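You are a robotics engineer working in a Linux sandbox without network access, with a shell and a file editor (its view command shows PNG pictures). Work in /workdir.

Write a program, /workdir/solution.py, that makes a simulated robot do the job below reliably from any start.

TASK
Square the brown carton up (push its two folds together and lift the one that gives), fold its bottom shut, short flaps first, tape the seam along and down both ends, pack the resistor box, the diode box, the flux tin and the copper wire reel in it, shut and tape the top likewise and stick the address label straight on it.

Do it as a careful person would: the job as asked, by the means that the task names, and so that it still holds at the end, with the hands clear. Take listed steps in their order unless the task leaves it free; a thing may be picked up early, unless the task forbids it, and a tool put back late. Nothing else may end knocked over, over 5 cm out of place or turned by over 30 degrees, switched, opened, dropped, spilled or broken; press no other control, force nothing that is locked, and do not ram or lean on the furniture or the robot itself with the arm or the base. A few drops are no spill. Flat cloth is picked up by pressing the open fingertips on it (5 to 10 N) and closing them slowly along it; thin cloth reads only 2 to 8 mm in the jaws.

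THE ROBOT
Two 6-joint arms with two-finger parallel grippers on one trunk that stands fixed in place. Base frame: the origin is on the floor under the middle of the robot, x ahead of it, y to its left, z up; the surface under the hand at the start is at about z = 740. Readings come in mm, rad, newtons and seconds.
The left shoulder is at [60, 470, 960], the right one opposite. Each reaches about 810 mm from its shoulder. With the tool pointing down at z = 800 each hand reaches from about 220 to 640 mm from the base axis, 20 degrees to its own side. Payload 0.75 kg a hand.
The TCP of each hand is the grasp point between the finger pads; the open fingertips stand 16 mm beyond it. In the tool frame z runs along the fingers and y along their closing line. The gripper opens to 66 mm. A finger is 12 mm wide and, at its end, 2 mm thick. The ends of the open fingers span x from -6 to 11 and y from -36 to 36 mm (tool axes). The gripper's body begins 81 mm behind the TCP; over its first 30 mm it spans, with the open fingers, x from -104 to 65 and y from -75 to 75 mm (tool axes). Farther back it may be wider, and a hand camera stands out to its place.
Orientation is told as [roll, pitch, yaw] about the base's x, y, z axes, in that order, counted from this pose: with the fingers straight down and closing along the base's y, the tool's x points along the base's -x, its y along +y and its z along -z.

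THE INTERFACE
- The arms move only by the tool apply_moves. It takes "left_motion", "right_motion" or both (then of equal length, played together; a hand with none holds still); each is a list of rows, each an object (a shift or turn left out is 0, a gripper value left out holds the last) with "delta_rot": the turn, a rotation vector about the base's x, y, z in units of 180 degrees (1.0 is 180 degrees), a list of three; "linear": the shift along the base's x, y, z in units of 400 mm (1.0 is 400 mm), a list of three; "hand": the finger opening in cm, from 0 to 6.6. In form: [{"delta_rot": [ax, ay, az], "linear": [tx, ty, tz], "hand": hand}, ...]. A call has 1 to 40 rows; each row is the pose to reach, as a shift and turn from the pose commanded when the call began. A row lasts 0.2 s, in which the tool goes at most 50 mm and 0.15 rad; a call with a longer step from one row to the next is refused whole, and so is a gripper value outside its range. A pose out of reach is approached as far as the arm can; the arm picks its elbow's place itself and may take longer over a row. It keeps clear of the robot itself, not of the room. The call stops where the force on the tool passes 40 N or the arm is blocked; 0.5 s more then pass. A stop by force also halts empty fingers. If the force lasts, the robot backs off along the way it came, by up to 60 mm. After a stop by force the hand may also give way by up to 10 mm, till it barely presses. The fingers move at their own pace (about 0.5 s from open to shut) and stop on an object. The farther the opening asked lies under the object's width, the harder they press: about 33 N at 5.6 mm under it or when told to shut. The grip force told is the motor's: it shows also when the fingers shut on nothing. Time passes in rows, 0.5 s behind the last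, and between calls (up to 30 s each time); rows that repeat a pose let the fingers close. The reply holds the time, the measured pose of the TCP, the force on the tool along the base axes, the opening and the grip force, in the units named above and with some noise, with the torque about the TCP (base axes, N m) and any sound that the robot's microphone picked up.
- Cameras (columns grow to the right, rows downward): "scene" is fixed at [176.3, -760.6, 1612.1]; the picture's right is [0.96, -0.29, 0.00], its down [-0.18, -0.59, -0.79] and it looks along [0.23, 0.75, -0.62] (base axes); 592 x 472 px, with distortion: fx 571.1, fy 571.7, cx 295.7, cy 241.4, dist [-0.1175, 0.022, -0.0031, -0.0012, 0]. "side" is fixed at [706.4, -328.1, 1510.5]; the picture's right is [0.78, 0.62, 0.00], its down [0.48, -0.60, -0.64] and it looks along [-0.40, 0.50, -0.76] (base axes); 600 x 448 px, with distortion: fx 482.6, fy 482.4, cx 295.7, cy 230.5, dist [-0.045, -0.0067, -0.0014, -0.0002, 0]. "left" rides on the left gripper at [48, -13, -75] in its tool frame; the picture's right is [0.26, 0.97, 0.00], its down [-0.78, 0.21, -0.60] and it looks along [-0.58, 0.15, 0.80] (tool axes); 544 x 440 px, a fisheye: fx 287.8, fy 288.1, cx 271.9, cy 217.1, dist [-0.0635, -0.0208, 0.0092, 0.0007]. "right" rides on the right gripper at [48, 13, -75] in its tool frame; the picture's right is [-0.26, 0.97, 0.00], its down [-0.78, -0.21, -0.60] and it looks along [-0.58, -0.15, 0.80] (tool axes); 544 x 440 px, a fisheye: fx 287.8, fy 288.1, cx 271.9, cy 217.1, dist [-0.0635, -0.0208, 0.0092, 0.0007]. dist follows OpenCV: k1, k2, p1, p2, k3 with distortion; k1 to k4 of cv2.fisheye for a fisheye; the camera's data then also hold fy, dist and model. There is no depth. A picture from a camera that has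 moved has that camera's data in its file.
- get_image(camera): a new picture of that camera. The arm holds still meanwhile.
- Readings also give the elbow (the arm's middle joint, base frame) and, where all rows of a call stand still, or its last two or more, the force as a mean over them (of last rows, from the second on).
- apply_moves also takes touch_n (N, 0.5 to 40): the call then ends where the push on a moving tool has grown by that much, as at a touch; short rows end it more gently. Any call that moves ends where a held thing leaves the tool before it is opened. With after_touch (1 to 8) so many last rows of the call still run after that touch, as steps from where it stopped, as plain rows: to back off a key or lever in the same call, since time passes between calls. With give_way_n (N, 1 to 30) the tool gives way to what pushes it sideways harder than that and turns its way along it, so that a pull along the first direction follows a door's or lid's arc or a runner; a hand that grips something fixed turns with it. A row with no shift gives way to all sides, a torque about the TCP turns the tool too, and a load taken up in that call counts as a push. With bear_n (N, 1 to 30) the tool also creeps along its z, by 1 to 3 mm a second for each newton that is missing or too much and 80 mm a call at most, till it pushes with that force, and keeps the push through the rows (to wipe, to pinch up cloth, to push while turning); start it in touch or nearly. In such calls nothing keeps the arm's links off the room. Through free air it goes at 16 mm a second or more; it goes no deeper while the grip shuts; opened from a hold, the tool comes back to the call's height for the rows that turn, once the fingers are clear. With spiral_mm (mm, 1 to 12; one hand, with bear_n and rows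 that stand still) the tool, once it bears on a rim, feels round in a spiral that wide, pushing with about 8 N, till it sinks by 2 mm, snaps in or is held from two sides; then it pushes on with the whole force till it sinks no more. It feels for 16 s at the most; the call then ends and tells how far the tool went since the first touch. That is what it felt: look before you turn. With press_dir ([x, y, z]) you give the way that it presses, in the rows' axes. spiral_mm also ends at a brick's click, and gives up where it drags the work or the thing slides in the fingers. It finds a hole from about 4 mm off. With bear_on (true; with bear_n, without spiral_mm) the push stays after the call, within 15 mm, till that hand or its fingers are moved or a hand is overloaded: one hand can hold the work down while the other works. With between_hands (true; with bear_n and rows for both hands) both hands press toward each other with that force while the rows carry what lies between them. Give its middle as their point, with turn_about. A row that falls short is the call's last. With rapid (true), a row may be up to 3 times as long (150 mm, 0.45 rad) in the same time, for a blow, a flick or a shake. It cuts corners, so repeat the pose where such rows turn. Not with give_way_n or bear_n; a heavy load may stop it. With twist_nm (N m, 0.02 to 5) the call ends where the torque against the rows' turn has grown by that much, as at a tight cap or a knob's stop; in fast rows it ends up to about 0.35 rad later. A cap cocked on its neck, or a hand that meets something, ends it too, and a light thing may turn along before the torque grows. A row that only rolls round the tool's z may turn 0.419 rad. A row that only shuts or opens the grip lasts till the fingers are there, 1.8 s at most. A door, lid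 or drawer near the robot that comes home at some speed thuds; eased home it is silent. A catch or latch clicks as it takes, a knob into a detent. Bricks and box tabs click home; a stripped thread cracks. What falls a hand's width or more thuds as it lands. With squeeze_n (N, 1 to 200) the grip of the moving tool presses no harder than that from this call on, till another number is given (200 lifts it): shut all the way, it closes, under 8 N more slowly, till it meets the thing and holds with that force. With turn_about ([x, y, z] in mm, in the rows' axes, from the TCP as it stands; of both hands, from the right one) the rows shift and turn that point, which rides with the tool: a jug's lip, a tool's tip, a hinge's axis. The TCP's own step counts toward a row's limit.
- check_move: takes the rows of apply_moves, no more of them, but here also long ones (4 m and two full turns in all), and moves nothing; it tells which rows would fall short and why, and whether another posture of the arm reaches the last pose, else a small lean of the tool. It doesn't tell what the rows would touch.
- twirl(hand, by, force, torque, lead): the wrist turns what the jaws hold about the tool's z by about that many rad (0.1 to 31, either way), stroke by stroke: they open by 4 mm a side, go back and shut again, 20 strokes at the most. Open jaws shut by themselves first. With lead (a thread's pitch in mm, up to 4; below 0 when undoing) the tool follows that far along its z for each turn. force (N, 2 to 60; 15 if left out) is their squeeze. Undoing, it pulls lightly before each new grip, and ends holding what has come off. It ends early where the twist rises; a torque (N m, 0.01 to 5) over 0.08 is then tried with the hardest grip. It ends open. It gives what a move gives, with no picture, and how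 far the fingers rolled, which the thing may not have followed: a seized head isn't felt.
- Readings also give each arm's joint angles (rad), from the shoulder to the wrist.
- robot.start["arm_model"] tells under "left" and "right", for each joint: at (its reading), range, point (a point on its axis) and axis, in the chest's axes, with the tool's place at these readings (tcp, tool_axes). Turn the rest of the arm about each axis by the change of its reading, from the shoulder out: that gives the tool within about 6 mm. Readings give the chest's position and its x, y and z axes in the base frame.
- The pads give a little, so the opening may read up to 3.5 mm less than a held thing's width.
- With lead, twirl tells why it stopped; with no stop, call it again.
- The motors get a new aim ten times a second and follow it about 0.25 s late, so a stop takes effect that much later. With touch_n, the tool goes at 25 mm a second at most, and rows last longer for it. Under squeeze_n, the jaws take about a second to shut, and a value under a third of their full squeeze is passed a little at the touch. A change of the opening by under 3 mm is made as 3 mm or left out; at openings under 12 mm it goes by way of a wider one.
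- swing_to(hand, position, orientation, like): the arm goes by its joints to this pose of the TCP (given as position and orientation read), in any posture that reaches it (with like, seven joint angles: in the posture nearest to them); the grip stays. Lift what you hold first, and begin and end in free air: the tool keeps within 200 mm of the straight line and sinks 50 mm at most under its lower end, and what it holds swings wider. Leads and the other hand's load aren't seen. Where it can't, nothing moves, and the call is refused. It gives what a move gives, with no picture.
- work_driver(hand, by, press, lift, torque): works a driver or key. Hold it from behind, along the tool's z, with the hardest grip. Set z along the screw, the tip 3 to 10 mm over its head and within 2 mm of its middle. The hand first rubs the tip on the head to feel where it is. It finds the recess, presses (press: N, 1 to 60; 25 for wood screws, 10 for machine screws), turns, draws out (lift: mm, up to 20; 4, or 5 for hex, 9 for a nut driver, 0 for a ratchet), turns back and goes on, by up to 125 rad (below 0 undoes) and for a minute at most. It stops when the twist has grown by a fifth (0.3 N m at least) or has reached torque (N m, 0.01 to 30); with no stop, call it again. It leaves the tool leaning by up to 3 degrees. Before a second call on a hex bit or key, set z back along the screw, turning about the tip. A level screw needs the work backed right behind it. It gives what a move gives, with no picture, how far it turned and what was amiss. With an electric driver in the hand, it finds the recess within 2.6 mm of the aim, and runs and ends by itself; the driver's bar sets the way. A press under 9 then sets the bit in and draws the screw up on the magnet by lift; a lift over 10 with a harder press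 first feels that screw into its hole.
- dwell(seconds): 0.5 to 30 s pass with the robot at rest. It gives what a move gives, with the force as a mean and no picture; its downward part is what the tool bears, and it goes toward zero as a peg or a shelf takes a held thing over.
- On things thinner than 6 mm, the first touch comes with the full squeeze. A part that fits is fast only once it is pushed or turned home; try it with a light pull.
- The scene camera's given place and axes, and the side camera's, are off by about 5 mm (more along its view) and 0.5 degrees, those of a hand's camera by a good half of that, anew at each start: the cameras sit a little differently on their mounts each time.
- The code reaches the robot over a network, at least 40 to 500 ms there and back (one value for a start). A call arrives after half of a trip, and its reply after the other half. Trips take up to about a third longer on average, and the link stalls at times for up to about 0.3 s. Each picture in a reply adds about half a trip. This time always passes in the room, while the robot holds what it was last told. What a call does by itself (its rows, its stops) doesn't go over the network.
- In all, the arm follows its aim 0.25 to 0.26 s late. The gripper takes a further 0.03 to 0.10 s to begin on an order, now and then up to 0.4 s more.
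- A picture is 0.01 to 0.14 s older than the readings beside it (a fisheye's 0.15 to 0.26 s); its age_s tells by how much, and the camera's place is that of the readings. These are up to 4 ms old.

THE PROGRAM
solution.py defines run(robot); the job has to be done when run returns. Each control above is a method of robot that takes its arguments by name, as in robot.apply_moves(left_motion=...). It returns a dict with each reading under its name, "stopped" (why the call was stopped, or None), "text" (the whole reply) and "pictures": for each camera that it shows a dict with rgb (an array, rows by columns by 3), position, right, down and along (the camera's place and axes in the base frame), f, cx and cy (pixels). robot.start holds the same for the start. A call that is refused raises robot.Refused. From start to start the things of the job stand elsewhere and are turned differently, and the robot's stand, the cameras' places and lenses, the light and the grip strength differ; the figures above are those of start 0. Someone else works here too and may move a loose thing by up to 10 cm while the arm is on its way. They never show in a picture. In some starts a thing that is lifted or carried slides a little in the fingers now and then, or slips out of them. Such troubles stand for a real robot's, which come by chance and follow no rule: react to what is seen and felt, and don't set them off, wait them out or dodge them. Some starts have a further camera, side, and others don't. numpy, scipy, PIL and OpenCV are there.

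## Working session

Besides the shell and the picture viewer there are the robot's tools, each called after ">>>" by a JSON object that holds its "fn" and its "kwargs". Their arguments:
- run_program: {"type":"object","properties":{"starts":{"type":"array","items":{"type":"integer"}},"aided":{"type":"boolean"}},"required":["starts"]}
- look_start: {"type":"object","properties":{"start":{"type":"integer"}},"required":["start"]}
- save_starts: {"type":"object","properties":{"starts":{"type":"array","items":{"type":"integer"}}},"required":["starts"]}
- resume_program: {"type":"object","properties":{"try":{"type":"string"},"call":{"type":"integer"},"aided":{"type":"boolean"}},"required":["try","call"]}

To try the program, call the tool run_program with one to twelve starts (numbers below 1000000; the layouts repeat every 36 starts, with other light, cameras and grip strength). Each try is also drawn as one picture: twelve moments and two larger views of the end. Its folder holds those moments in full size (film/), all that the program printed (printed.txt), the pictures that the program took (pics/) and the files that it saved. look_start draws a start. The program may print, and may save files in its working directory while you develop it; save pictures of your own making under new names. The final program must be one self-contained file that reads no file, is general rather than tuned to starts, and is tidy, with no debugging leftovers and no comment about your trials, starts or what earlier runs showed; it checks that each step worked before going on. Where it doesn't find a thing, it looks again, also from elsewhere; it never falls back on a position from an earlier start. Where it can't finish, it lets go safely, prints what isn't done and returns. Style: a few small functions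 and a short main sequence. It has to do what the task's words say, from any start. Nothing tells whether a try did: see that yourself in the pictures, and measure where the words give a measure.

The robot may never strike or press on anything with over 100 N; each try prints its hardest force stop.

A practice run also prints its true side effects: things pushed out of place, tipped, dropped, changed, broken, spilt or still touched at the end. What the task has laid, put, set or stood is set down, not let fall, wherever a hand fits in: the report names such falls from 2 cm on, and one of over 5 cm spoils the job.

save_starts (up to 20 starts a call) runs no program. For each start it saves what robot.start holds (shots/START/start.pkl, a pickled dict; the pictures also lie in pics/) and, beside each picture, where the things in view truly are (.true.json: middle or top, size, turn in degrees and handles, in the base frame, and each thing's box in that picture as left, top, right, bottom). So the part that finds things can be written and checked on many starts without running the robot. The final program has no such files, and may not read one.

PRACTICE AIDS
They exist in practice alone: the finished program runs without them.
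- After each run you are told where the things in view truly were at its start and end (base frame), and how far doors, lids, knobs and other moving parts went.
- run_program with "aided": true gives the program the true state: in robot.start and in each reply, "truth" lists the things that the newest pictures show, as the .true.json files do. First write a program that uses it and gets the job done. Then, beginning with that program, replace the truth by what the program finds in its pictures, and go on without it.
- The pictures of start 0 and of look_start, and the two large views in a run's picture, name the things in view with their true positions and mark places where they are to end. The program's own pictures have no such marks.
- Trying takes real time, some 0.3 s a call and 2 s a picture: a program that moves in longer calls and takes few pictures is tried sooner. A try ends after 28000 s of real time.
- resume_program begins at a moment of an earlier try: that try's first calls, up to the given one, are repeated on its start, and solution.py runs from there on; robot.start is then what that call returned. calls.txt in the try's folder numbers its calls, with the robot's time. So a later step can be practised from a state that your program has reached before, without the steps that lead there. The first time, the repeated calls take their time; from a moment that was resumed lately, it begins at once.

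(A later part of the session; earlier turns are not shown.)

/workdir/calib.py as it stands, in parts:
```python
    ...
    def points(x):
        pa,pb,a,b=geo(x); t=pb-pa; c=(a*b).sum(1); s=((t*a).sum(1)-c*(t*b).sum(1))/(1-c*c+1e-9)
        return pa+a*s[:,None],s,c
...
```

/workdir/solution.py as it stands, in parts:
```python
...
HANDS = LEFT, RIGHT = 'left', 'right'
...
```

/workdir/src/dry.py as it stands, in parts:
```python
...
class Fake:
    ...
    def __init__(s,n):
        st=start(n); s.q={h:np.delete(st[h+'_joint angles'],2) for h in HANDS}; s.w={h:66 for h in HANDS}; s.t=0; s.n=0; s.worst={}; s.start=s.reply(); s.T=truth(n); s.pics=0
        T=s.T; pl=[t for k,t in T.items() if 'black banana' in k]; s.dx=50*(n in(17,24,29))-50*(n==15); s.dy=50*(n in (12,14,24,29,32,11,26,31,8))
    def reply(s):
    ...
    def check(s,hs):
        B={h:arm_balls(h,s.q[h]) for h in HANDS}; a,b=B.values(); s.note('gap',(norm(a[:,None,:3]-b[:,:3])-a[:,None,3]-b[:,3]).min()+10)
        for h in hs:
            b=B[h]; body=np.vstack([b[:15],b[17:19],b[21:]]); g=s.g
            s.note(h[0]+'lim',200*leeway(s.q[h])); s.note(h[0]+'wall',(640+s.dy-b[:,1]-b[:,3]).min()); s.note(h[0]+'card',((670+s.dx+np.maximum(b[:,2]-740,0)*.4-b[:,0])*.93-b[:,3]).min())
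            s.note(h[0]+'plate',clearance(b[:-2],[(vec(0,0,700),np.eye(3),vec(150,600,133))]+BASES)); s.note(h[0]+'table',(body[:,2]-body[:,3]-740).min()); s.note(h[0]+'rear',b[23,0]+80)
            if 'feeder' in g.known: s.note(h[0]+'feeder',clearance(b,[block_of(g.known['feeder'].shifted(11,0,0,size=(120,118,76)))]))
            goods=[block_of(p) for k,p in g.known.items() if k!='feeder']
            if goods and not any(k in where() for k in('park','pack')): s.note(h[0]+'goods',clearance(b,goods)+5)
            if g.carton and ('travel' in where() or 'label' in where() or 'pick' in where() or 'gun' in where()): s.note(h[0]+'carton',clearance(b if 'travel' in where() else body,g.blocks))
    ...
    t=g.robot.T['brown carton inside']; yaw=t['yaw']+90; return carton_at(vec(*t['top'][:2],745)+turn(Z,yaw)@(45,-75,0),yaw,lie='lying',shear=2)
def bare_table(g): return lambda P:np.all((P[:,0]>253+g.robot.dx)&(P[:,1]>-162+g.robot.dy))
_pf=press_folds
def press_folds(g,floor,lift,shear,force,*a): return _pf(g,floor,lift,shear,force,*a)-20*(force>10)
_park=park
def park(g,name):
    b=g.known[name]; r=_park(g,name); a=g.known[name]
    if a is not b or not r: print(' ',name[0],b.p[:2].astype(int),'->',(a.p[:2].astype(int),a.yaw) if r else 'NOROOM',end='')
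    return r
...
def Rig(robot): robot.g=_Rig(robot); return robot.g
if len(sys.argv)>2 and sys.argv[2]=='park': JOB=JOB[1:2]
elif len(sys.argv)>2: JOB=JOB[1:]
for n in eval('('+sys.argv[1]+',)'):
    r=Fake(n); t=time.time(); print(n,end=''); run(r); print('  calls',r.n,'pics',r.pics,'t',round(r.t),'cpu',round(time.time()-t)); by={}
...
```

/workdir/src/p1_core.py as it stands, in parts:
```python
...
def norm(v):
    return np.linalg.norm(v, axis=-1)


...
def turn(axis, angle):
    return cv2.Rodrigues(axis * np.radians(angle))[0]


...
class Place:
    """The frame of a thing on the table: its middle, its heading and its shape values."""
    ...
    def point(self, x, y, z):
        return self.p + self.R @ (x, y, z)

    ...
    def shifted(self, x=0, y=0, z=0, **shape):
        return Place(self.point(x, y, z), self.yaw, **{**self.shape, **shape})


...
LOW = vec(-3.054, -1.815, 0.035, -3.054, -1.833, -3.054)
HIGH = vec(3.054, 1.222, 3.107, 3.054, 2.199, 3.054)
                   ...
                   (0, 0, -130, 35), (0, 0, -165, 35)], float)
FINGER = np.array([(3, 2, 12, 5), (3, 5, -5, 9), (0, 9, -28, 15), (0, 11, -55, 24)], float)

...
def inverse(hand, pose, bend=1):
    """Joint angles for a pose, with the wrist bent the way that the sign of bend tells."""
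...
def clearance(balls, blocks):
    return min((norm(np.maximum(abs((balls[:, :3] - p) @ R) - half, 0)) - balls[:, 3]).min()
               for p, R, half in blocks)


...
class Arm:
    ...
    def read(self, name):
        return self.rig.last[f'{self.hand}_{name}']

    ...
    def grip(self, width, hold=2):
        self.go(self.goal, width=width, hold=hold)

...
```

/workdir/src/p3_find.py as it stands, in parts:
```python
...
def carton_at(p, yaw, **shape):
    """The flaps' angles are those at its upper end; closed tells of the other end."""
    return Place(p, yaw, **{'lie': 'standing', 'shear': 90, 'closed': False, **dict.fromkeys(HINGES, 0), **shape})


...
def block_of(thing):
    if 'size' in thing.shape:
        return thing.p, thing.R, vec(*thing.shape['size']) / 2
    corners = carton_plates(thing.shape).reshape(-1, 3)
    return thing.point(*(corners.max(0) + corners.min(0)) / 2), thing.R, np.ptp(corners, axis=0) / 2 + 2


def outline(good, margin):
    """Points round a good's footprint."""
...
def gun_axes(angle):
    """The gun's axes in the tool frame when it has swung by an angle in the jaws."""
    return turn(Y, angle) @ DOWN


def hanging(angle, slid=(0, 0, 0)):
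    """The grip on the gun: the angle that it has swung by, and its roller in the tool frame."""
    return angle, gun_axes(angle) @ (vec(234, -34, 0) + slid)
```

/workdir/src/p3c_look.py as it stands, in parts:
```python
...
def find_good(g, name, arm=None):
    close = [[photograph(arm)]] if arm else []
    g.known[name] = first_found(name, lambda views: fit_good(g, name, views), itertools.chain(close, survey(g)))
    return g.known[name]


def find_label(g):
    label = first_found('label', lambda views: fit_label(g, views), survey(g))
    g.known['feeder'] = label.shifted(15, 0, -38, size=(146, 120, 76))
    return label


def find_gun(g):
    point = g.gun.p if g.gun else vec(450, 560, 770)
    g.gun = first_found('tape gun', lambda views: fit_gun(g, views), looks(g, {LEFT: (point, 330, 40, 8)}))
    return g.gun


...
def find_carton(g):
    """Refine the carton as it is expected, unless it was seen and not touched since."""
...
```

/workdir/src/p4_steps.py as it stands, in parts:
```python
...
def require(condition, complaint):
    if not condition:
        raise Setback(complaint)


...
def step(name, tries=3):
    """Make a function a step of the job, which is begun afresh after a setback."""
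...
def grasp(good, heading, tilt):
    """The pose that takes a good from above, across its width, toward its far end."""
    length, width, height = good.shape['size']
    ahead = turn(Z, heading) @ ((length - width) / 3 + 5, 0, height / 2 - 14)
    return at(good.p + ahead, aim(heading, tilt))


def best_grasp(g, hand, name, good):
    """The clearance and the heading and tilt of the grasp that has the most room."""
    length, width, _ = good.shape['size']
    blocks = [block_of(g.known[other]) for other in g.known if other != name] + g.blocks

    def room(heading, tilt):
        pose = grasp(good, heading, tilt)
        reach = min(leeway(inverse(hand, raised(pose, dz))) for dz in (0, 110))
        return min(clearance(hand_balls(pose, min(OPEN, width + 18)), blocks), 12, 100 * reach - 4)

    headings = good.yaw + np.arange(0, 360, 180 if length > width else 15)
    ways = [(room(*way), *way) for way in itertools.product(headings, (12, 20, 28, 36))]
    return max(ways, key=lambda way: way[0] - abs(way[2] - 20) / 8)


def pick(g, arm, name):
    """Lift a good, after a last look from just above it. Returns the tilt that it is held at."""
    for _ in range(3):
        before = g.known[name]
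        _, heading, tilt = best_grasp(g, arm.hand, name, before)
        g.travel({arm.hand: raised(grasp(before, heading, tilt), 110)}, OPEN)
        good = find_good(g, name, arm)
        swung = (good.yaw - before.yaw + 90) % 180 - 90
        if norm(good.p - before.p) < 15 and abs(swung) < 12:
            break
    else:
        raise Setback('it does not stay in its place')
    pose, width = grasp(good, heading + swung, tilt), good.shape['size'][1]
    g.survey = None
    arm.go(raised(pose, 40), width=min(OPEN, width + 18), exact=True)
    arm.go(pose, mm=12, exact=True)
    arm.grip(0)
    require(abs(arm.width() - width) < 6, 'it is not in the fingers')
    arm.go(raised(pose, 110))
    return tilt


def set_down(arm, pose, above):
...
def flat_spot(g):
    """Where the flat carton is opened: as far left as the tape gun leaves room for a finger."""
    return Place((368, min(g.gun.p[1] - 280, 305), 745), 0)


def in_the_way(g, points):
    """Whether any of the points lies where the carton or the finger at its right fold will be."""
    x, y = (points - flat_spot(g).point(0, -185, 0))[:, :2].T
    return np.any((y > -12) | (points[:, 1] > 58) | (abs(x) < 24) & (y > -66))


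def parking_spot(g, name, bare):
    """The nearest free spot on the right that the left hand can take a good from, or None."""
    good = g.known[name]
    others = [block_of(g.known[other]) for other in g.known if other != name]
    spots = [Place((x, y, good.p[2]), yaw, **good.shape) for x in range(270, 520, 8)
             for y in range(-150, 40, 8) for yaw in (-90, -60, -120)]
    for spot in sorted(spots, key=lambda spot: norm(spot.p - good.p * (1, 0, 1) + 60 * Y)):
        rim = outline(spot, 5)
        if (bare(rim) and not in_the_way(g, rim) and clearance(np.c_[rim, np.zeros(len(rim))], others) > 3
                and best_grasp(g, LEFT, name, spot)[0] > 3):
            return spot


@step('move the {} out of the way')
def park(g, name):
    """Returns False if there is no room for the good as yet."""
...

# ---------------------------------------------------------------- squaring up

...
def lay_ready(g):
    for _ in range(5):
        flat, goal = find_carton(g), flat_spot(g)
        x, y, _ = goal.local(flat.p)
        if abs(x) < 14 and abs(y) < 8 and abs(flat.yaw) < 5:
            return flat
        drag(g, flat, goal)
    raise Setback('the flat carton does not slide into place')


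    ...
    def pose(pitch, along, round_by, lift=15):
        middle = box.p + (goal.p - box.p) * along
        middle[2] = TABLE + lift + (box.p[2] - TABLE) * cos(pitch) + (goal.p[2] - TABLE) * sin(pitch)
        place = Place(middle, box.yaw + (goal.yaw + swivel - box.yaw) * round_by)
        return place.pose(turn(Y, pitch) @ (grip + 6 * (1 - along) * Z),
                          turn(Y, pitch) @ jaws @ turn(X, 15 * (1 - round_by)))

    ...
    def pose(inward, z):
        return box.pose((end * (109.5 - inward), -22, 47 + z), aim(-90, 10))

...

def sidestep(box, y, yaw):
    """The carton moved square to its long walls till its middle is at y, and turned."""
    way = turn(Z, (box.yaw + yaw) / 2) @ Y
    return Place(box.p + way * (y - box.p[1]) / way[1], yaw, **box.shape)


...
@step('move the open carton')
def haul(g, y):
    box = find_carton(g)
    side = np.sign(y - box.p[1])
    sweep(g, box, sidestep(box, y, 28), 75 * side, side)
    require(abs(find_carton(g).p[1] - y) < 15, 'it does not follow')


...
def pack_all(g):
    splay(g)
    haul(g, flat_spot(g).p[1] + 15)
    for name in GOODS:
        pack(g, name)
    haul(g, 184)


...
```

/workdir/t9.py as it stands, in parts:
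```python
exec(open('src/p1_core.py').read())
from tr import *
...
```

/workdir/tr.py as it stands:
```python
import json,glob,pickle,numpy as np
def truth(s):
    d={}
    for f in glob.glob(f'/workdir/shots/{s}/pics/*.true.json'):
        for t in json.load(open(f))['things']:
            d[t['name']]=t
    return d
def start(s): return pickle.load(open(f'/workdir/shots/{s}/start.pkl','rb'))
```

```bash
cd /workdir/src; python3 - <<'E'
import re
s=open('p4_steps.py').read()
s=s.replace("min(g.gun.p[1] - 280, 305)","min(g.gun.p[1] - 280, 288)")
a=s.index("def in_the_way"); b=s.index("@step('move the {} out of the way')")
s=s[:a]+'''def in_the_way(g, points):
    """Whether any point lies under the flat carton, the finger at its right fold or the standing carton."""
    x, y = (points - flat_spot(g).point(0, -185, 0))[:, :2].T
    corner = 46 + 0.3 * abs(points[:, 0] - 342)
    return np.any((y > -12) | (abs(x) < 22) & (y > -62) | (points[:, 1] > corner))


def parking_spot(g, name, bare):
    """The free spot farthest to the right that the left hand can take a good from, or None."""
    good = g.known[name]
    others = [block_of(g.known[other]) for other in g.known if other != name]
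    spots = [Place((x, y, good.p[2]), yaw, **good.shape) for x in range(270, 520, 7)
             for y in range(-150, 60, 7) for yaw in (-90, -60, -120, -30, 0)]
    for spot in sorted(spots, key=lambda spot: norm(spot.p - good.p * (1, 0, 1) + 100 * Y) + abs(spot.yaw + 80) / 4):
        rim = outline(spot, 5)
        if (bare(rim) and not in_the_way(g, rim) and clearance(np.c_[rim, np.zeros(len(rim))], others) > 3
                and best_grasp(g, LEFT, name, spot)[0] > 3):
            return spot


'''+s[b:]
open('p4_steps.py','w').write(s)
d=open('dry.py').read()
d=d.replace("(12,14,24,29,32,11,26,31,8)","(11,12,14,16,24,26,29,31,32)")
open('dry.py','w').write(d)
E
cd ..; time python3 src/dry.py "*range(36)" park 2>&1 | cut -c1-220 | sed 's/ *calls.*cpu/ cpu/' | grep -v "^      " 
```

```text
0  r [322 143] -> (array([291,  -3]), -90)  d [362  37] -> (array([361, -10]), 0) cpu 1
1  r [595 183] -> (array([396, -17]), 0)  d [393 -93] -> (array([ 396, -101]), -90) cpu 1
2  r [321  31] -> (array([291, -66]), -90)  d [442  46] -> (array([389, -31]), -90) cpu 1
3  r [330   1] -> (array([305, -38]), -120)  d [479  17] -> (array([410, -45]), -90) cpu 1
4  r [323  25] -> (array([319, -31]), -90) cpu 1
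5  r [307  37] -> (array([ 305, -108]), -90) cpu 0
6  r [318  26] -> (array([312, -17]), -90)  d [444  30] -> (array([ 403, -108]), -60)  f [475 -75] -> (array([466, -73]), -90) cpu 3
7  r [333  11] -> (array([ 312, -108]), -30)  d [483  -2] -> (array([466, -45]), -60) cpu 1
8  r [318  65] -> NOROOM  d [423  25] -> (array([ 396, -115]), -60)  r [318  65] -> (array([410,   4]), -120) cpu 1
9  r [339  12] -> (array([326, -94]), -90)  d [473  32] -> (array([445, -24]), -90) cpu 1
10  r [327  11] -> (array([375, -59]), -60) cpu 1
11  r [330 131] -> NOROOM  d [440  62] -> (array([438,  11]), -60)  r [330 131] -> NOROOM cpu 1
12  r [322  54] -> NOROOM  d [410  62] -> (array([389,  -3]), -90)  r [322  54] -> NOROOM cpu 1
13  d [450  29] -> (array([445, -24]), 0) cpu 1
14  r [314  34] -> (array([340,  11]), 0)  d [443  73] -> (array([487, -66]), -30) cpu 1
15  d [398  -7] -> (array([375, -17]), -90) cpu 1
16  r [337  94] -> (array([375, -10]), -30)  d [450  80] -> (array([452,  18]), -90) cpu 1
17  r [407  38] -> (array([389, -24]), -60)  d [493  31] -> (array([494,  11]), -90) cpu 1
18  r [325   7] -> (array([326, -38]), -90) cpu 0
19  r [322  28] -> (array([284, -94]), -90)  d [447  18] -> (array([ 417, -115]), -60) cpu 1
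20  r [341   6] -> (array([312, -38]), 0) cpu 1
21  r [304  41] -> (array([284, -38]), -90)  d [466 -55] -> (array([452, -87]), -30)  f [580 101] -> (array([459, -24]), -90) cpu 2
22  r [287  18] -> (array([284, -17]), -90)  d [409  29] -> (array([375, -38]), -60) cpu 1
23  r [306 105] -> (array([326,   4]), -30)  d [409  62] -> (array([417, -10]), -60)  f [431 -81] -> (array([ 431, -101]), -90) cpu 1
24  r [359  74] -> (array([368,  -3]), 0)  d [467  33] -> (array([452,  18]), 0) cpu 1
25  r [315  19] -> (array([340, -24]), -30)  d [421  21] -> (array([438,  -3]), -60) cpu 1
26  r [296  47] -> (array([284, -24]), -90)  d [401  43] -> NOROOM  d [401  43] -> NOROOM cpu 1
27  r [334  86] -> (array([361, -45]), -60)  d [425  27] -> (array([424, -10]), -90) cpu 1
28  r [319  -6] -> (array([326, -38]), -90)  d [448   5] -> (array([417, -38]), -90) cpu 1
29  r [361  56] -> NOROOM  r [361  56] -> NOROOM cpu 1
30  r [329  52] -> (array([ 375, -101]), -60)  d [458  30] -> (array([445, -17]), -90) cpu 1
31  r [322  62] -> (array([319, -80]), 0)  d [412  45] -> (array([333,  -3]), -90)  f [540 206] -> (array([424,  32]), -90) cpu 5
32  r [368  70] -> (array([368,  11]), 0)  d [467  77] -> (array([466,  25]), -60) cpu 1
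33  d [455  51] -> (array([ 452, -101]), -60)  f [536 -93] -> (array([466, -31]), -90) cpu 2
34 cpu 0
35  r [300  16] -> (array([298,  -3]), -90) cpu 1
real	0m41.008s
user	0m40.950s
sys	0m0.126s
```

```bash
cd /workdir; python3 - <<'E'
from tr import *
G=['resistor box','diode box','flux tin','copper wire reel']
o=[]
for n in range(36):
    T=truth(n); dx=50*(n in(17,24,29))-50*(n==15)
    c=np.array([T[k]['centre'] for k in G if k in T]); 
    pl=[(t['centre'][0],t['centre'][1]+max(t['size'][:2])/2) for k,t in T.items() if 'plug' in k]
    oth=[(k,t.get('centre')) for k,t in T.items() if not any(w in k for w in('carton','plug','label','gun','box','tin','reel'))]
    o.append('%d:%d x%d y%d|%s'%(n,len(c),c[:,0].min()-250-dx,c[:,1].min(),int(c[:,1].min()-max(p[1] for p in pl)) if pl else '-'))
print('  '.join(o)); print(oth); print([(k,t['centre'],t['size']) for k,t in T.items() if 'plug' in k])
E
```

```text
0:4 x72 y-79|103  1:4 x57 y-93|-  2:4 x71 y-105|77  3:4 x80 y-102|-  4:4 x62 y-112|70  5:4 x57 y-86|95  6:4 x68 y-96|-  7:4 x65 y-110|-  8:4 x68 y-61|121  9:4 x76 y-99|-  10:4 x48 y-119|63  11:4 x60 y-56|76  12:4 x70 y-46|-  13:4 x46 y-96|88  14:4 x56 y-54|78  15:4 x86 y-109|73  16:4 x77 y-62|70  17:4 x52 y-98|-  18:4 x75 y-118|-  19:4 x72 y-73|108  20:4 x88 y-101|81  21:4 x54 y-118|-  22:4 x37 y-98|84  23:4 x56 y-81|101  24:4 x33 y-67|-  25:4 x47 y-85|97  26:4 x46 y-50|82  27:4 x72 y-113|68  28:4 x64 y-115|66  29:4 x40 y-59|-  30:4 x56 y-117|65  31:4 x72 y-35|97  32:4 x63 y-57|-  33:4 x67 y-107|-  34:4 x71 y-107|74  35:4 x50 y-111|71
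[]
[('blue banana plug', [391.0, -189.0, 746.0], [13.0, 13.0, 51.0]), ('black banana plug', [329.0, -192.0, 746.0], [13.0, 13.0, 51.0]), ('red banana plug', [360.0, -227.0, 746.0], [13.0, 13.0, 51.0])]
```

```bash
cd /workdir/src; python3 - <<'E'
s=open('p4_steps.py').read()
a=s.index("def parking_spot"); b=s.index("# ---------------------------------------------------------------- squaring up")
s=s[:a]+'''def parking_spot(g, name, corner):
    """The free spot farthest to the right that the left hand can take a good from, or None."""
    good = g.known[name]
    others = [block_of(g.known[other]) for other in g.known if other != name]
    spots = [Place(corner + (x, y, good.p[2]), yaw, **good.shape) for x in range(30, 270, 7)
             for y in range(30, 220, 7) for yaw in (-90, -60, -120, -30, 0)]
    for spot in sorted(spots, key=lambda spot: norm(spot.p - good.p * (1, 0, 1) + 150 * Y) + abs(spot.yaw + 80) / 4):
        rim = outline(spot, 4)
        if ((rim > corner).all() and not in_the_way(g, rim) and clearance(np.c_[rim, np.zeros(len(rim))], others) > 3
                and best_grasp(g, LEFT, name, spot)[0] > 1):
            return spot


@step('move the {} out of the way')
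def park(g, name, corner):
    """Returns False if there is no room for the good as yet."""
    good = find_good(g, name)
    spot = parking_spot(g, name, corner)
    if spot is None:
        return False
    if norm(spot.p - good.p) > 8 or in_the_way(g, outline(good, 0)):
        hand = max(HANDS, key=lambda hand: min(best_grasp(g, hand, name, place)[0] for place in (good, spot)))
        pick(g, g.arms[hand], name)
        set_down(g.arms[hand], grasp(spot, *best_grasp(g, hand, name, spot)[1:]), 110)
        g.known[name] = spot
        require(norm(find_good(g, name, g.arms[hand]).p - spot.p) < 15, 'it is not where it was put')
    return True


def clear_table(g):
    """Park the goods that are in the way, and move the others closer together if they need the room."""
    find_gun(g)
    find_label(g)
    corner = np.min([find_good(g, name).p for name in GOODS], axis=0) * (1, 1, 0) - (40, 50, 0)
    for other in reversed(GOODS):
        waiting = [name for name in GOODS if in_the_way(g, outline(g.known[name], 0))]
        if all([park(g, name, corner) for name in waiting]):
            return
        park(g, other, corner)


'''+s[b:]
open('p4_steps.py','w').write(s)
d=open('dry.py').read()
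d=d.replace("def park(g,name):","def park(g,name,c):").replace("_park(g,name)","_park(g,name,c)").replace("print(' ',name[0],b.p[:2].astype(int),'->',(a.p[:2].astype(int),a.yaw) if r else 'NOROOM',end='')","print(' ',name[0],'%d,%d'%tuple(b.p[:2]),'>%d,%d,%d'%(*a.p[:2],a.yaw) if r else 'NOROOM',end='')")
d=d.replace("def bare_table(g): return lambda P:np.all((P[:,0]>253+g.robot.dx)&(P[:,1]>-162+g.robot.dy))\n","")
d=d.replace("if len(sys.argv)>2 and sys.argv[2]=='park': JOB=JOB[1:2]","""def rooms(g):
    o=[]
    while len(g.known)>1:
        r,n=max((best_grasp(g,LEFT,n,g.known[n])[0],n) for n in GOODS if n in g.known); o.append('%s%d%s'%(n[0],r,'WAY'*int(in_the_way(g,outline(g.known[n],0))))); del g.known[n]
    print(' |',*o,end='')
if len(sys.argv)>2 and sys.argv[2]=='park': JOB=JOB[1:2]+(rooms,)""")
open('dry.py','w').write(d)
E
cd ..; time python3 src/dry.py "*range(36)" park 2>&1 | cut -c1-220 | sed 's/ *calls.*cpu/ cpu/'  
```

```text
0  r 322,143 NOROOM  d 362,37 >333,-15,-30  c 324,-79 >326,-92,-90  r 322,143 >340,-15,-30 | c12 f5 r4 d12 cpu 2
1  r 595,183 >458,-50,-30 | f12 c9 r8 d-18 cpu 1
2  r 321,31 >318,-27,-90  d 442,46 >388,-34,-60 | c11 f9 d7 r12 cpu 1
3  r 330,1 >390,-45,-60 | c10 r12 f10 d-15 cpu 0
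4  r 323,25 >337,-34,-90 | r12 f12 d12 c12 cpu 1
5  r 307,37 >297,-85,-90 | d12 c12 r12 f4 cpu 0
      clear_table/park/set_down/travel : gap 2
      clear_table/park/set_down : gap 0
6  r 318,26 >406,-88,-60 | c11 r2 f-2 d-7 cpu 0
      clear_table/find_label/survey/travel : rlim 10
7  r 333,11 >361,-46,-120 | c11 f8 r12 d-18 cpu 0
8  r 318,65 NOROOM  d 423,25 >420,10,-90  c 332,-50 >329,-74,-90  r 318,65 >336,-4,-30 | f12 c12 r12 d12 cpu 2
9  r 339,12 >386,-42,-90 | c12 r12 f8 d-8 cpu 0
10  r 327,11 >365,-118,-90 | d12 c12 r2 f0 cpu 0
      clear_table/find_label/survey/travel : rlim 10
11  r 330,131 NOROOM  d 440,62 >440,8,-60  c 310,-6 >307,-69,-90  r 330,131 >328,1,-30 | c12 r12 f12 d3 cpu 2
12  r 322,54 NOROOM  d 410,62 >387,-66,0  c 320,-46 >317,-59,-90  r 322,54 >345,4,0 | f5 c4 r12 d5 cpu 2
13 | r12 f12 c12 d-15 cpu 0
      clear_table/find_label/survey/travel : rlim 2
14  r 314,34 >338,10,0  d 443,73 >485,-60,-30 | f12 c12 r12 d5 cpu 1
15  d 398,-7 >374,-17,-90 | r12 f12 c12 d5 cpu 1
      clear_table/park/pick : rfeeder 3
16  r 337,94 >387,-12,-90  d 450,80 >450,16,-60 | c12 r5 d12 f12 cpu 1
17  r 407,38 >391,-27,-60 | c12 r12 f12 d-9 cpu 0
18  r 325,7 >322,-40,-90 | r12 d12 c12 f12 cpu 0
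19  r 322,28 NOROOM  c 348,-57 >347,-86,-90  r 322,28 >312,-9,-90 | r12 c12 f10 d-14 cpu 1
20  r 341,6 NOROOM  c 338,-101 >335,-114,-90  r 341,6 >342,-37,-90 | r12 f12 d12 c11 cpu 1
21  r 304,41 >392,-117,-90  f 580,101 >476,16,-90 | c12 f9 r3 d-18 cpu 5
22  r 287,18 >284,-20,-90  d 409,29 >382,-34,-60 | r12 c12 d12 f12 cpu 1
23  r 306,105 >366,-17,-30  d 409,62 >443,4,-30 | c12 d10 r12 f7 cpu 1
      clear_table/find_label/survey/travel : rlim 7
24  r 359,74 >365,-3,-30 | f12 c12 r12 d-15 cpu 0
25  r 315,19 >329,-14,-60  d 421,21 >434,0,-60 | c12 r12 f12 d12 cpu 1
26  r 296,47 >286,-28,-90  d 401,43 >405,14,-120 | c12 r12 f8 d7 cpu 1
27  r 334,86 >361,-42,-60  d 425,27 >424,-7,-90 | c12 f9 d8 r12 cpu 1
28  r 319,-6 >374,-58,-90 | c11 f7 r12 d-14 cpu 0
29  r 361,56 >351,12,0 | f12 d12 c12 r12 cpu 1
30  r 329,52 >387,-116,-90 | c12 f6 r5 d-1 cpu 1
31  r 322,62 >319,-34,-90  d 412,45 NOROOM  f 540,206 NOROOM  c 398,-35 >396,-48,-90  d 412,45 NOROOM  f 540,206 NOROOM  f 540,206 NOROOM  d 412,45 NOROOM  f 540,206 NOROOM  d 412,45 NOROOM  d 412,45 NOROOM  f 540,206 NO
32  r 368,70 >366,7,0  d 467,77 >464,21,-60 | r12 c12 f12 d12 cpu 1
33  d 455,51 >454,-106,-60 | r12 c12 d1 f-18 cpu 1
34 | r12 d12 c12 f3 cpu 0
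35  r 300,16 >297,-5,-90 | r12 f12 c12 d1 cpu 1
real	0m41.720s
user	0m41.804s
sys	0m0.087s
```

```bash
cd /workdir/src; python3 - <<'E'
s=open('p4_steps.py').read()
s=s.replace('''    return np.any((y > -12) | (abs(x) < 22) & (y > -62) | (points[:, 1] > corner))''','''    return np.any(((y > -12) | (abs(x) < 22) & (y > -62) | (points[:, 1] > corner)) & (x < 185))''')
s=s.replace('''    others = [block_of(g.known[other]) for other in g.known if other != name]
    spots = [Place(corner + (x, y, good.p[2]), yaw, **good.shape) for x in range(30, 270, 7)
             for y in range(30, 220, 7) for yaw in (-90, -60, -120, -30, 0)]''','''    others = obstacles(g, name)
    spots = [Place(corner + (x, y, good.p[2]), yaw, **good.shape) for x in range(30, 330, 7)
             for y in range(30, 330, 7) for yaw in (-90, -60, -120, -30, 0)]''')
s=s.replace('''    blocks = [block_of(g.known[other]) for other in g.known if other != name] + g.blocks
''','''    blocks = obstacles(g, name)
''')
s=s.replace('''def best_grasp(''','''def obstacles(g, name):
    return [block_of(g.known[other]) for other in g.known if other != name] + g.blocks


def best_grasp(''')
s=s.replace("    find_label(g)\n    corner","    find_carton(g)\n    find_label(g)\n    corner")
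s=s.replace("sidestep(box, y, 28)","sidestep(box, y, yaw)").replace("def haul(g, y):","def haul(g, y, yaw):").replace("haul(g, flat_spot(g).p[1] + 15)","haul(g, 285, 5)").replace("haul(g, 184)","haul(g, 184, 30)")
open('p4_steps.py','w').write(s)
s=open('p3c_look.py').read()
s=s.replace("    g.known['feeder'] = label.shifted(15, 0, -38, size=(146, 120, 76))\n","    g.known.update(label=label.shifted(size=(114, 76, 2)), feeder=label.shifted(26, 0, -38, size=(120, 118, 75)))\n")
open('p3c_look.py','w').write(s)
s=open('p1_core.py').read()
s=s.replace("FINGER = np.array([(3, 2, 12, 5), (3, 5, -5, 9), (0, 9, -28, 15), (0, 11, -55, 24)], float)","FINGER = np.array([(3, 1, 12, 5), (3, 2, -5, 9), (0, 5, -28, 15), (0, 4, -55, 24)], float)")
open('p1_core.py','w').write(s)
d=open('dry.py').read()
d=d.replace("block_of(g.known['feeder'].shifted(11,0,0,size=(120,118,76)))","block_of(g.known['feeder']),block_of(g.known['label'])").replace("if k!='feeder'","if k in GOODS").replace("len(g.known)>1","len(g.known)>2")
d=d.replace("    o=[]\n    while","    o=[]; g.carton=carton_at((355,285,792.5),5,closed=True,left=-50,right=-50)\n    while")
open('dry.py','w').write(d)
E
cd ..; time python3 src/dry.py "*range(36)" park 2>&1 | cut -c1-170 | sed 's/ *calls.*cpu/ cpu/' | grep -v "find_label/survey"; python3 src/dry.py 13,24 x
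```

```text
0  r 322,143 >606,76,-60  d 362,37 >347,-15,-30 | f12 c12 d12 r7 cpu 2
      clear_table/park/set_down : lfeeder 5
1 | r12 f12 c12 d-18 cpu 0
2  r 321,31 >318,-27,-90  d 442,46 >388,-34,-60 | c12 d10 r12 f12 cpu 1
3  r 330,1 >390,-45,-60 | c12 r12 f10 d-1 cpu 1
4  r 323,25 >337,-34,-90 | r12 f12 d12 c12 cpu 1
5  r 307,37 >297,-85,-90 | d12 c12 r12 f9 cpu 1
      clear_table/park/set_down/travel : gap 1
      clear_table/park/set_down : gap 0
6  r 318,26 >406,-88,-90 | c12 f3 r11 d0 cpu 1
7  r 333,11 >347,-46,-30 | c12 r12 f12 d-14 cpu 1
8  r 318,65 >602,80,-60  d 423,25 >420,10,-90 | f12 d12 c12 r10 cpu 2
      clear_table/park/set_down/travel : llim 11
9  r 339,12 >393,-49,-90 | c12 f6 r12 d2 cpu 1
10  r 327,11 >365,-118,-90 | d12 c12 r4 f4 cpu 1
11  r 330,131 >587,169,-90  d 440,62 >482,-62,-30 | r12 f12 c12 d7 cpu 2
      clear_table/park/pick : lfeeder 6
      clear_table/park/set_down : lfeeder 6
12  r 322,54 >583,137,-90  d 410,62 >394,-52,-90 | c12 r10 f10 d12 cpu 2
      clear_table/park/set_down : llim 8
13 | r12 f12 c12 d-5 cpu 0
      clear_table/find_carton/travel : rlim 7
14  r 314,34 >324,10,-30  d 443,73 >485,-60,-30 | f12 c12 r12 d7 cpu 1
      clear_table/park/pick : rfeeder 0
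15  d 398,-7 >409,-31,-30 | r12 c12 f1 d12 cpu 1
      clear_table/park/pick : lfeeder -1
      clear_table/park/set_down : lfeeder 2
16  r 337,94 >387,-12,-90  d 450,80 >464,9,-60 | d12 f12 c12 r12 cpu 1
      clear_table/park/set_down : lfeeder 4
17  r 407,38 >391,-27,-60 | c12 r12 f12 d-9 cpu 1
18  r 325,7 >322,-40,-90 | r12 d12 c12 f12 cpu 1
19  r 322,28 >606,75,-60 | c12 f10 r7 d-14 cpu 1
20  r 341,6 >587,124,-90 | f12 d12 c12 r5 cpu 1
21  r 304,41 >385,-110,-90 | f12 c12 r9 d-18 cpu 1
22  r 287,18 >284,-20,-90  d 409,29 >382,-34,-60 | r12 c12 d12 f12 cpu 1
23  r 306,105 >366,-17,-30  d 409,62 >464,-10,-30 | c12 r12 f11 d12 cpu 1
      clear_table/find_carton/travel : rlim 10
      clear_table/park/set_down : lfeeder -2
24  r 359,74 >358,-3,-30 | f12 c12 r12 d-16 cpu 1
25  r 315,19 >343,-21,-60  d 421,21 >462,-21,-60 | f12 c12 r12 d4 cpu 2
      clear_table/park/set_down : lfeeder -3
26  r 296,47 >286,-28,-90  d 401,43 >405,14,-120 | f12 d12 c12 r12 cpu 1
27  r 334,86 >368,-63,-30  d 425,27 >452,-14,-90 | d12 c12 r12 f12 cpu 1
      clear_table/park/set_down : llim 11, lfeeder 0
28  r 319,-6 >360,-65,-30 | c11 r12 f10 d-9 cpu 1
29  r 361,56 >505,-51,-60 | f12 d12 c12 r3 cpu 1
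      clear_table/park/set_down : lfeeder 5
30  r 329,52 >380,-116,-90 | c12 f9 r8 d-1 cpu 1
31  r 322,62 >319,-34,-90  d 412,45 >445,22,0  f 540,206 >466,-55,-90 | c11 r12 d10 f2 cpu 4
      clear_table/park/pick : lfeeder -7
      clear_table/park/set_down : lfeeder 1
32  r 368,70 >359,0,-30  d 467,77 >478,0,-30 | c12 r12 f11 d12 cpu 2
      clear_table/park/pick : lfeeder 7
      clear_table/park/set_down : lfeeder 6
33  d 455,51 >454,-106,-60 | r12 c12 d1 f-18 cpu 1
      clear_table/park/pick : rfeeder 6
34 | r12 d12 c12 f3 cpu 0
35  r 300,16 >297,-5,-90 | r12 f12 c12 d9 cpu 1
13  calls 624 pics 68 t 1163 cpu 7
      clear_table/find_carton/travel : rlim 7
      square_up/pop : ltable 0, rtable 0
      square_up/pop/press_folds : ltable 10
      square_up/overfold/press_folds : ltable -8
      shut/tape/hold_down/travel : rlim 2
      shut/tape/roll_tape/roll : llim -20
      tip_over/travel : rcarton -2
      pack_all/pack/pick : lfeeder -8
      shut/fold_shorts/push_shorts/fold : rlim 6
      shut/tape/line_up/steer : rfeeder 5
      stick_label/take_label : rfeeder -5
      stick_label/lay_label : rcarton -14
24  r 359,74 >358,-3,-30  calls 651 pics 70 t 1209 cpu 7
      square_up/pop : ltable 0, rtable 0, rgoods -9
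      square_up/pop/press_folds : ltable 9
      square_up/overfold/press_folds : ltable -8
      shut/tape/hold_down/travel : rlim 2
      shut/tape/roll_tape/roll : llim -20
      tip_over/travel : rcarton -2
      pack_all/pack/pick : lfeeder -16
      shut/fold_shorts/push_shorts/fold : rlim 6
      stick_label/take_label : rfeeder 2
      stick_label/lay_label : rcarton -13
real	0m38.956s
user	0m38.748s
sys	0m0.075s
```

```bash
cd /workdir/src; python3 - <<'E'
s=open('p4_steps.py').read()
s=s.replace('''        waiting = [name for name in GOODS if in_the_way(g, outline(g.known[name], 0))]
''','''        waiting = [name for name in GOODS if is_awkward(g, name)]
''')
s=s.replace("or in_the_way(g, outline(good, 0)):\n        hand","or is_awkward(g, name):\n        hand")
s=s.replace('''def parking_spot(''','''def is_awkward(g, name):
    """Whether a good is in the way, or out of the reach of the left hand, which is to pack it."""
    good = g.known[name]
    return in_the_way(g, outline(good, 0)) or best_grasp(g, LEFT, name, good, [])[0] < 0


def parking_spot(''')
s=s.replace('''def best_grasp(g, hand, name, good):
    """The clearance and the heading and tilt of the grasp that has the most room."""
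    length, width, _ = good.shape['size']
    blocks = obstacles(g, name)
''','''def best_grasp(hand, good, blocks):
    """The clearance and the heading and tilt of the grasp that has the most room."""
    length, width, _ = good.shape['size']
''')
s=s.replace("best_grasp(g, LEFT, name, good, [])","best_grasp(LEFT, good, [])").replace("best_grasp(g, arm.hand, name, before)","best_grasp(arm.hand, before, obstacles(g, name))")
s=s.replace("best_grasp(g, LEFT, name, spot)","best_grasp(LEFT, spot, others)").replace("best_grasp(g, hand, name, place)","best_grasp(hand, place, others)").replace("best_grasp(g, hand, name, spot)","best_grasp(hand, spot, others)")
s=s.replace('''    spot = parking_spot(g, name, corner)
''','''    others = obstacles(g, name)
    spot = parking_spot(g, good, others, corner)
''').replace("def parking_spot(g, name, corner):","def parking_spot(g, good, others, corner):").replace("    good = g.known[name]\n    others = obstacles(g, name)\n    spots","    spots")
open('p4_steps.py','w').write(s)
s=open('p1_core.py').read()
s=s.replace('''    return min((norm(np.maximum(abs((balls[:, :3] - p) @ R) - half, 0)) - balls[:, 3]).min()
               for p, R, half in blocks)''','''    return min(((norm(np.maximum(abs((balls[:, :3] - p) @ R) - half, 0)) - balls[:, 3]).min()
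                for p, R, half in blocks), default=np.inf)''')
open('p1_core.py','w').write(s)
d=open('dry.py').read()
d=d.replace("best_grasp(g,LEFT,n,g.known[n])","best_grasp(LEFT,g.known[n],obstacles(g,n))")
open('dry.py','w').write(d)
E
cd ..; python3 src/dry.py "1,7,17,19,21,24,28,33" park 2>&1 | cut -c1-170 | sed 's/ *calls.*cpu/ cpu/' | grep -v "find_label/survey"
cat > /tmp/t.py <<'E'
import sys; sys.argv=['x','()']
exec(open('/workdir/src/dry.py').read().replace("for n in eval('('+sys.argv[1]+',)')","for n in ()"))
def margins(box,angle=122,name=''):
    top=box.shifted(z=55); grip=hanging(angle); o=[]
    for x,z,lean in ((140,40,8),(142,-45,17),(85,-45,17),(85,20,17),(35,11,10),(-40,11,-5),(-112,11,-18),(-138,8,-56),(-100,-48,-56),(-150,-45,-38),(-165,45,-35)):
        up=np.array([-Z,X,-Y]).T@gun_axes(angle).T; q=inverse(LEFT,top.pose((x,0,z),turn(Y,lean)@up,grip[1])); m=np.r_[q-LOW,HIGH-q,q[2]-.3,abs(q[4])-.15]
        o.append('%d(%d)'%(200*m.min(),m.argmin()))
    print(box.p,box.yaw,angle,*o)
for zc in (866,792.5):
  for x,y,a in ((375,190,30),(390,186,35),(375,186,35),(375,200,40),(375,186,42),(360,186,35)): margins(carton_at((x,y,zc),a))
margins(carton_at((385,186,866),35),117);margins(carton_at((385,186,866),35),128)
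E
python3 /tmp/t.py
```

```text
1  d 393,-93 >395,-99,-90 | r12 f12 c12 d11 cpu 1
7  r 333,11 >347,-46,-30  d 483,-2 >480,-67,-60 | c12 r12 f12 d2 cpu 1
      clear_table/park/pick : rfeeder -7
      clear_table/park/set_down : rfeeder -5
17  r 407,38 >391,-27,-60  d 493,31 >517,-13,-60 | c12 r12 f11 d6 cpu 2
      clear_table/park/pick : llim -16
      clear_table/park/set_down : lfeeder 0
19  r 322,28 >606,75,-60  d 447,18 >417,-37,-90 | c12 f9 d12 r7 cpu 2
21  r 304,41 >385,-110,-90 | f12 c12 r9 d-18 cpu 1
24  r 359,74 >358,-3,-30 | f12 c12 r12 d-16 cpu 1
28  r 319,-6 >360,-65,-30 | c11 r12 f10 d-9 cpu 1
33  d 455,51 >454,-106,-60  f 536,-93 >496,-50,-90 | r12 c12 d1 f1 cpu 13
      clear_table/park/pick : rfeeder 6
      clear_table/park/set_down : rfeeder 9
[375. 190. 866.] 30 122 -20(12) 59(12) 131(10) 68(12) 138(10) 189(10) 182(10) 109(10) 141(10) 160(10) 118(10)
[390. 186. 866.] 35 122 -20(12) 78(12) 141(10) 79(12) 145(10) 189(10) 176(10) 103(10) 134(10) 153(10) 110(10)
[375. 186. 866.] 35 122 47(12) 109(12) 146(10) 104(10) 149(10) 190(10) 173(10) 97(10) 128(10) 147(10) 105(10)
[375. 200. 866.] 40 122 95(12) 134(10) 157(10) 117(10) 158(10) 190(10) 165(10) 85(10) 117(10) 136(10) 93(10)
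[375. 186. 866.] 42 122 106(12) 143(10) 166(10) 126(10) 164(10) 189(10) 159(10) 76(10) 109(10) 128(10) 82(10)
[360. 186. 866.] 35 122 81(12) 127(10) 152(10) 111(10) 153(10) 190(10) 169(10) 91(10) 122(10) 141(10) 99(10)
[375.  190.  792.5] 30 122 123(12) 126(7) 163(7) 136(10) 183(10) 171(13) 182(13) 131(10) 161(10) 190(10) 153(10)
[390.  186.  792.5] 35 122 130(12) 132(7) 167(7) 146(10) 191(10) 170(13) 188(13) 125(10) 154(10) 183(10) 146(10)
[375.  186.  792.5] 35 122 148(10) 145(7) 177(7) 151(10) 195(10) 169(13) 192(13) 119(10) 149(10) 177(10) 141(10)
[375.  200.  792.5] 40 122 159(10) 163(7) 192(7) 162(10) 203(10) 169(13) 200(13) 107(10) 138(10) 166(10) 130(10)
[375.  186.  792.5] 42 122 166(10) 170(7) 197(7) 171(10) 199(13) 170(13) 202(10) 98(10) 128(7) 158(10) 121(10)
[360.  186.  792.5] 35 122 154(10) 157(7) 187(7) 156(10) 199(10) 169(13) 196(13) 113(10) 143(10) 171(10) 135(10)
[385. 186. 866.] 35 117 -20(12) 48(12) 121(10) 44(12) 123(10) 165(10) 152(10) 83(10) 116(10) 132(10) 86(10)
[385. 186. 866.] 35 128 79(12) 125(12) 166(10) 127(12) 173(10) 190(13) 203(10) 122(10) 151(10) 172(10) 134(10)
```

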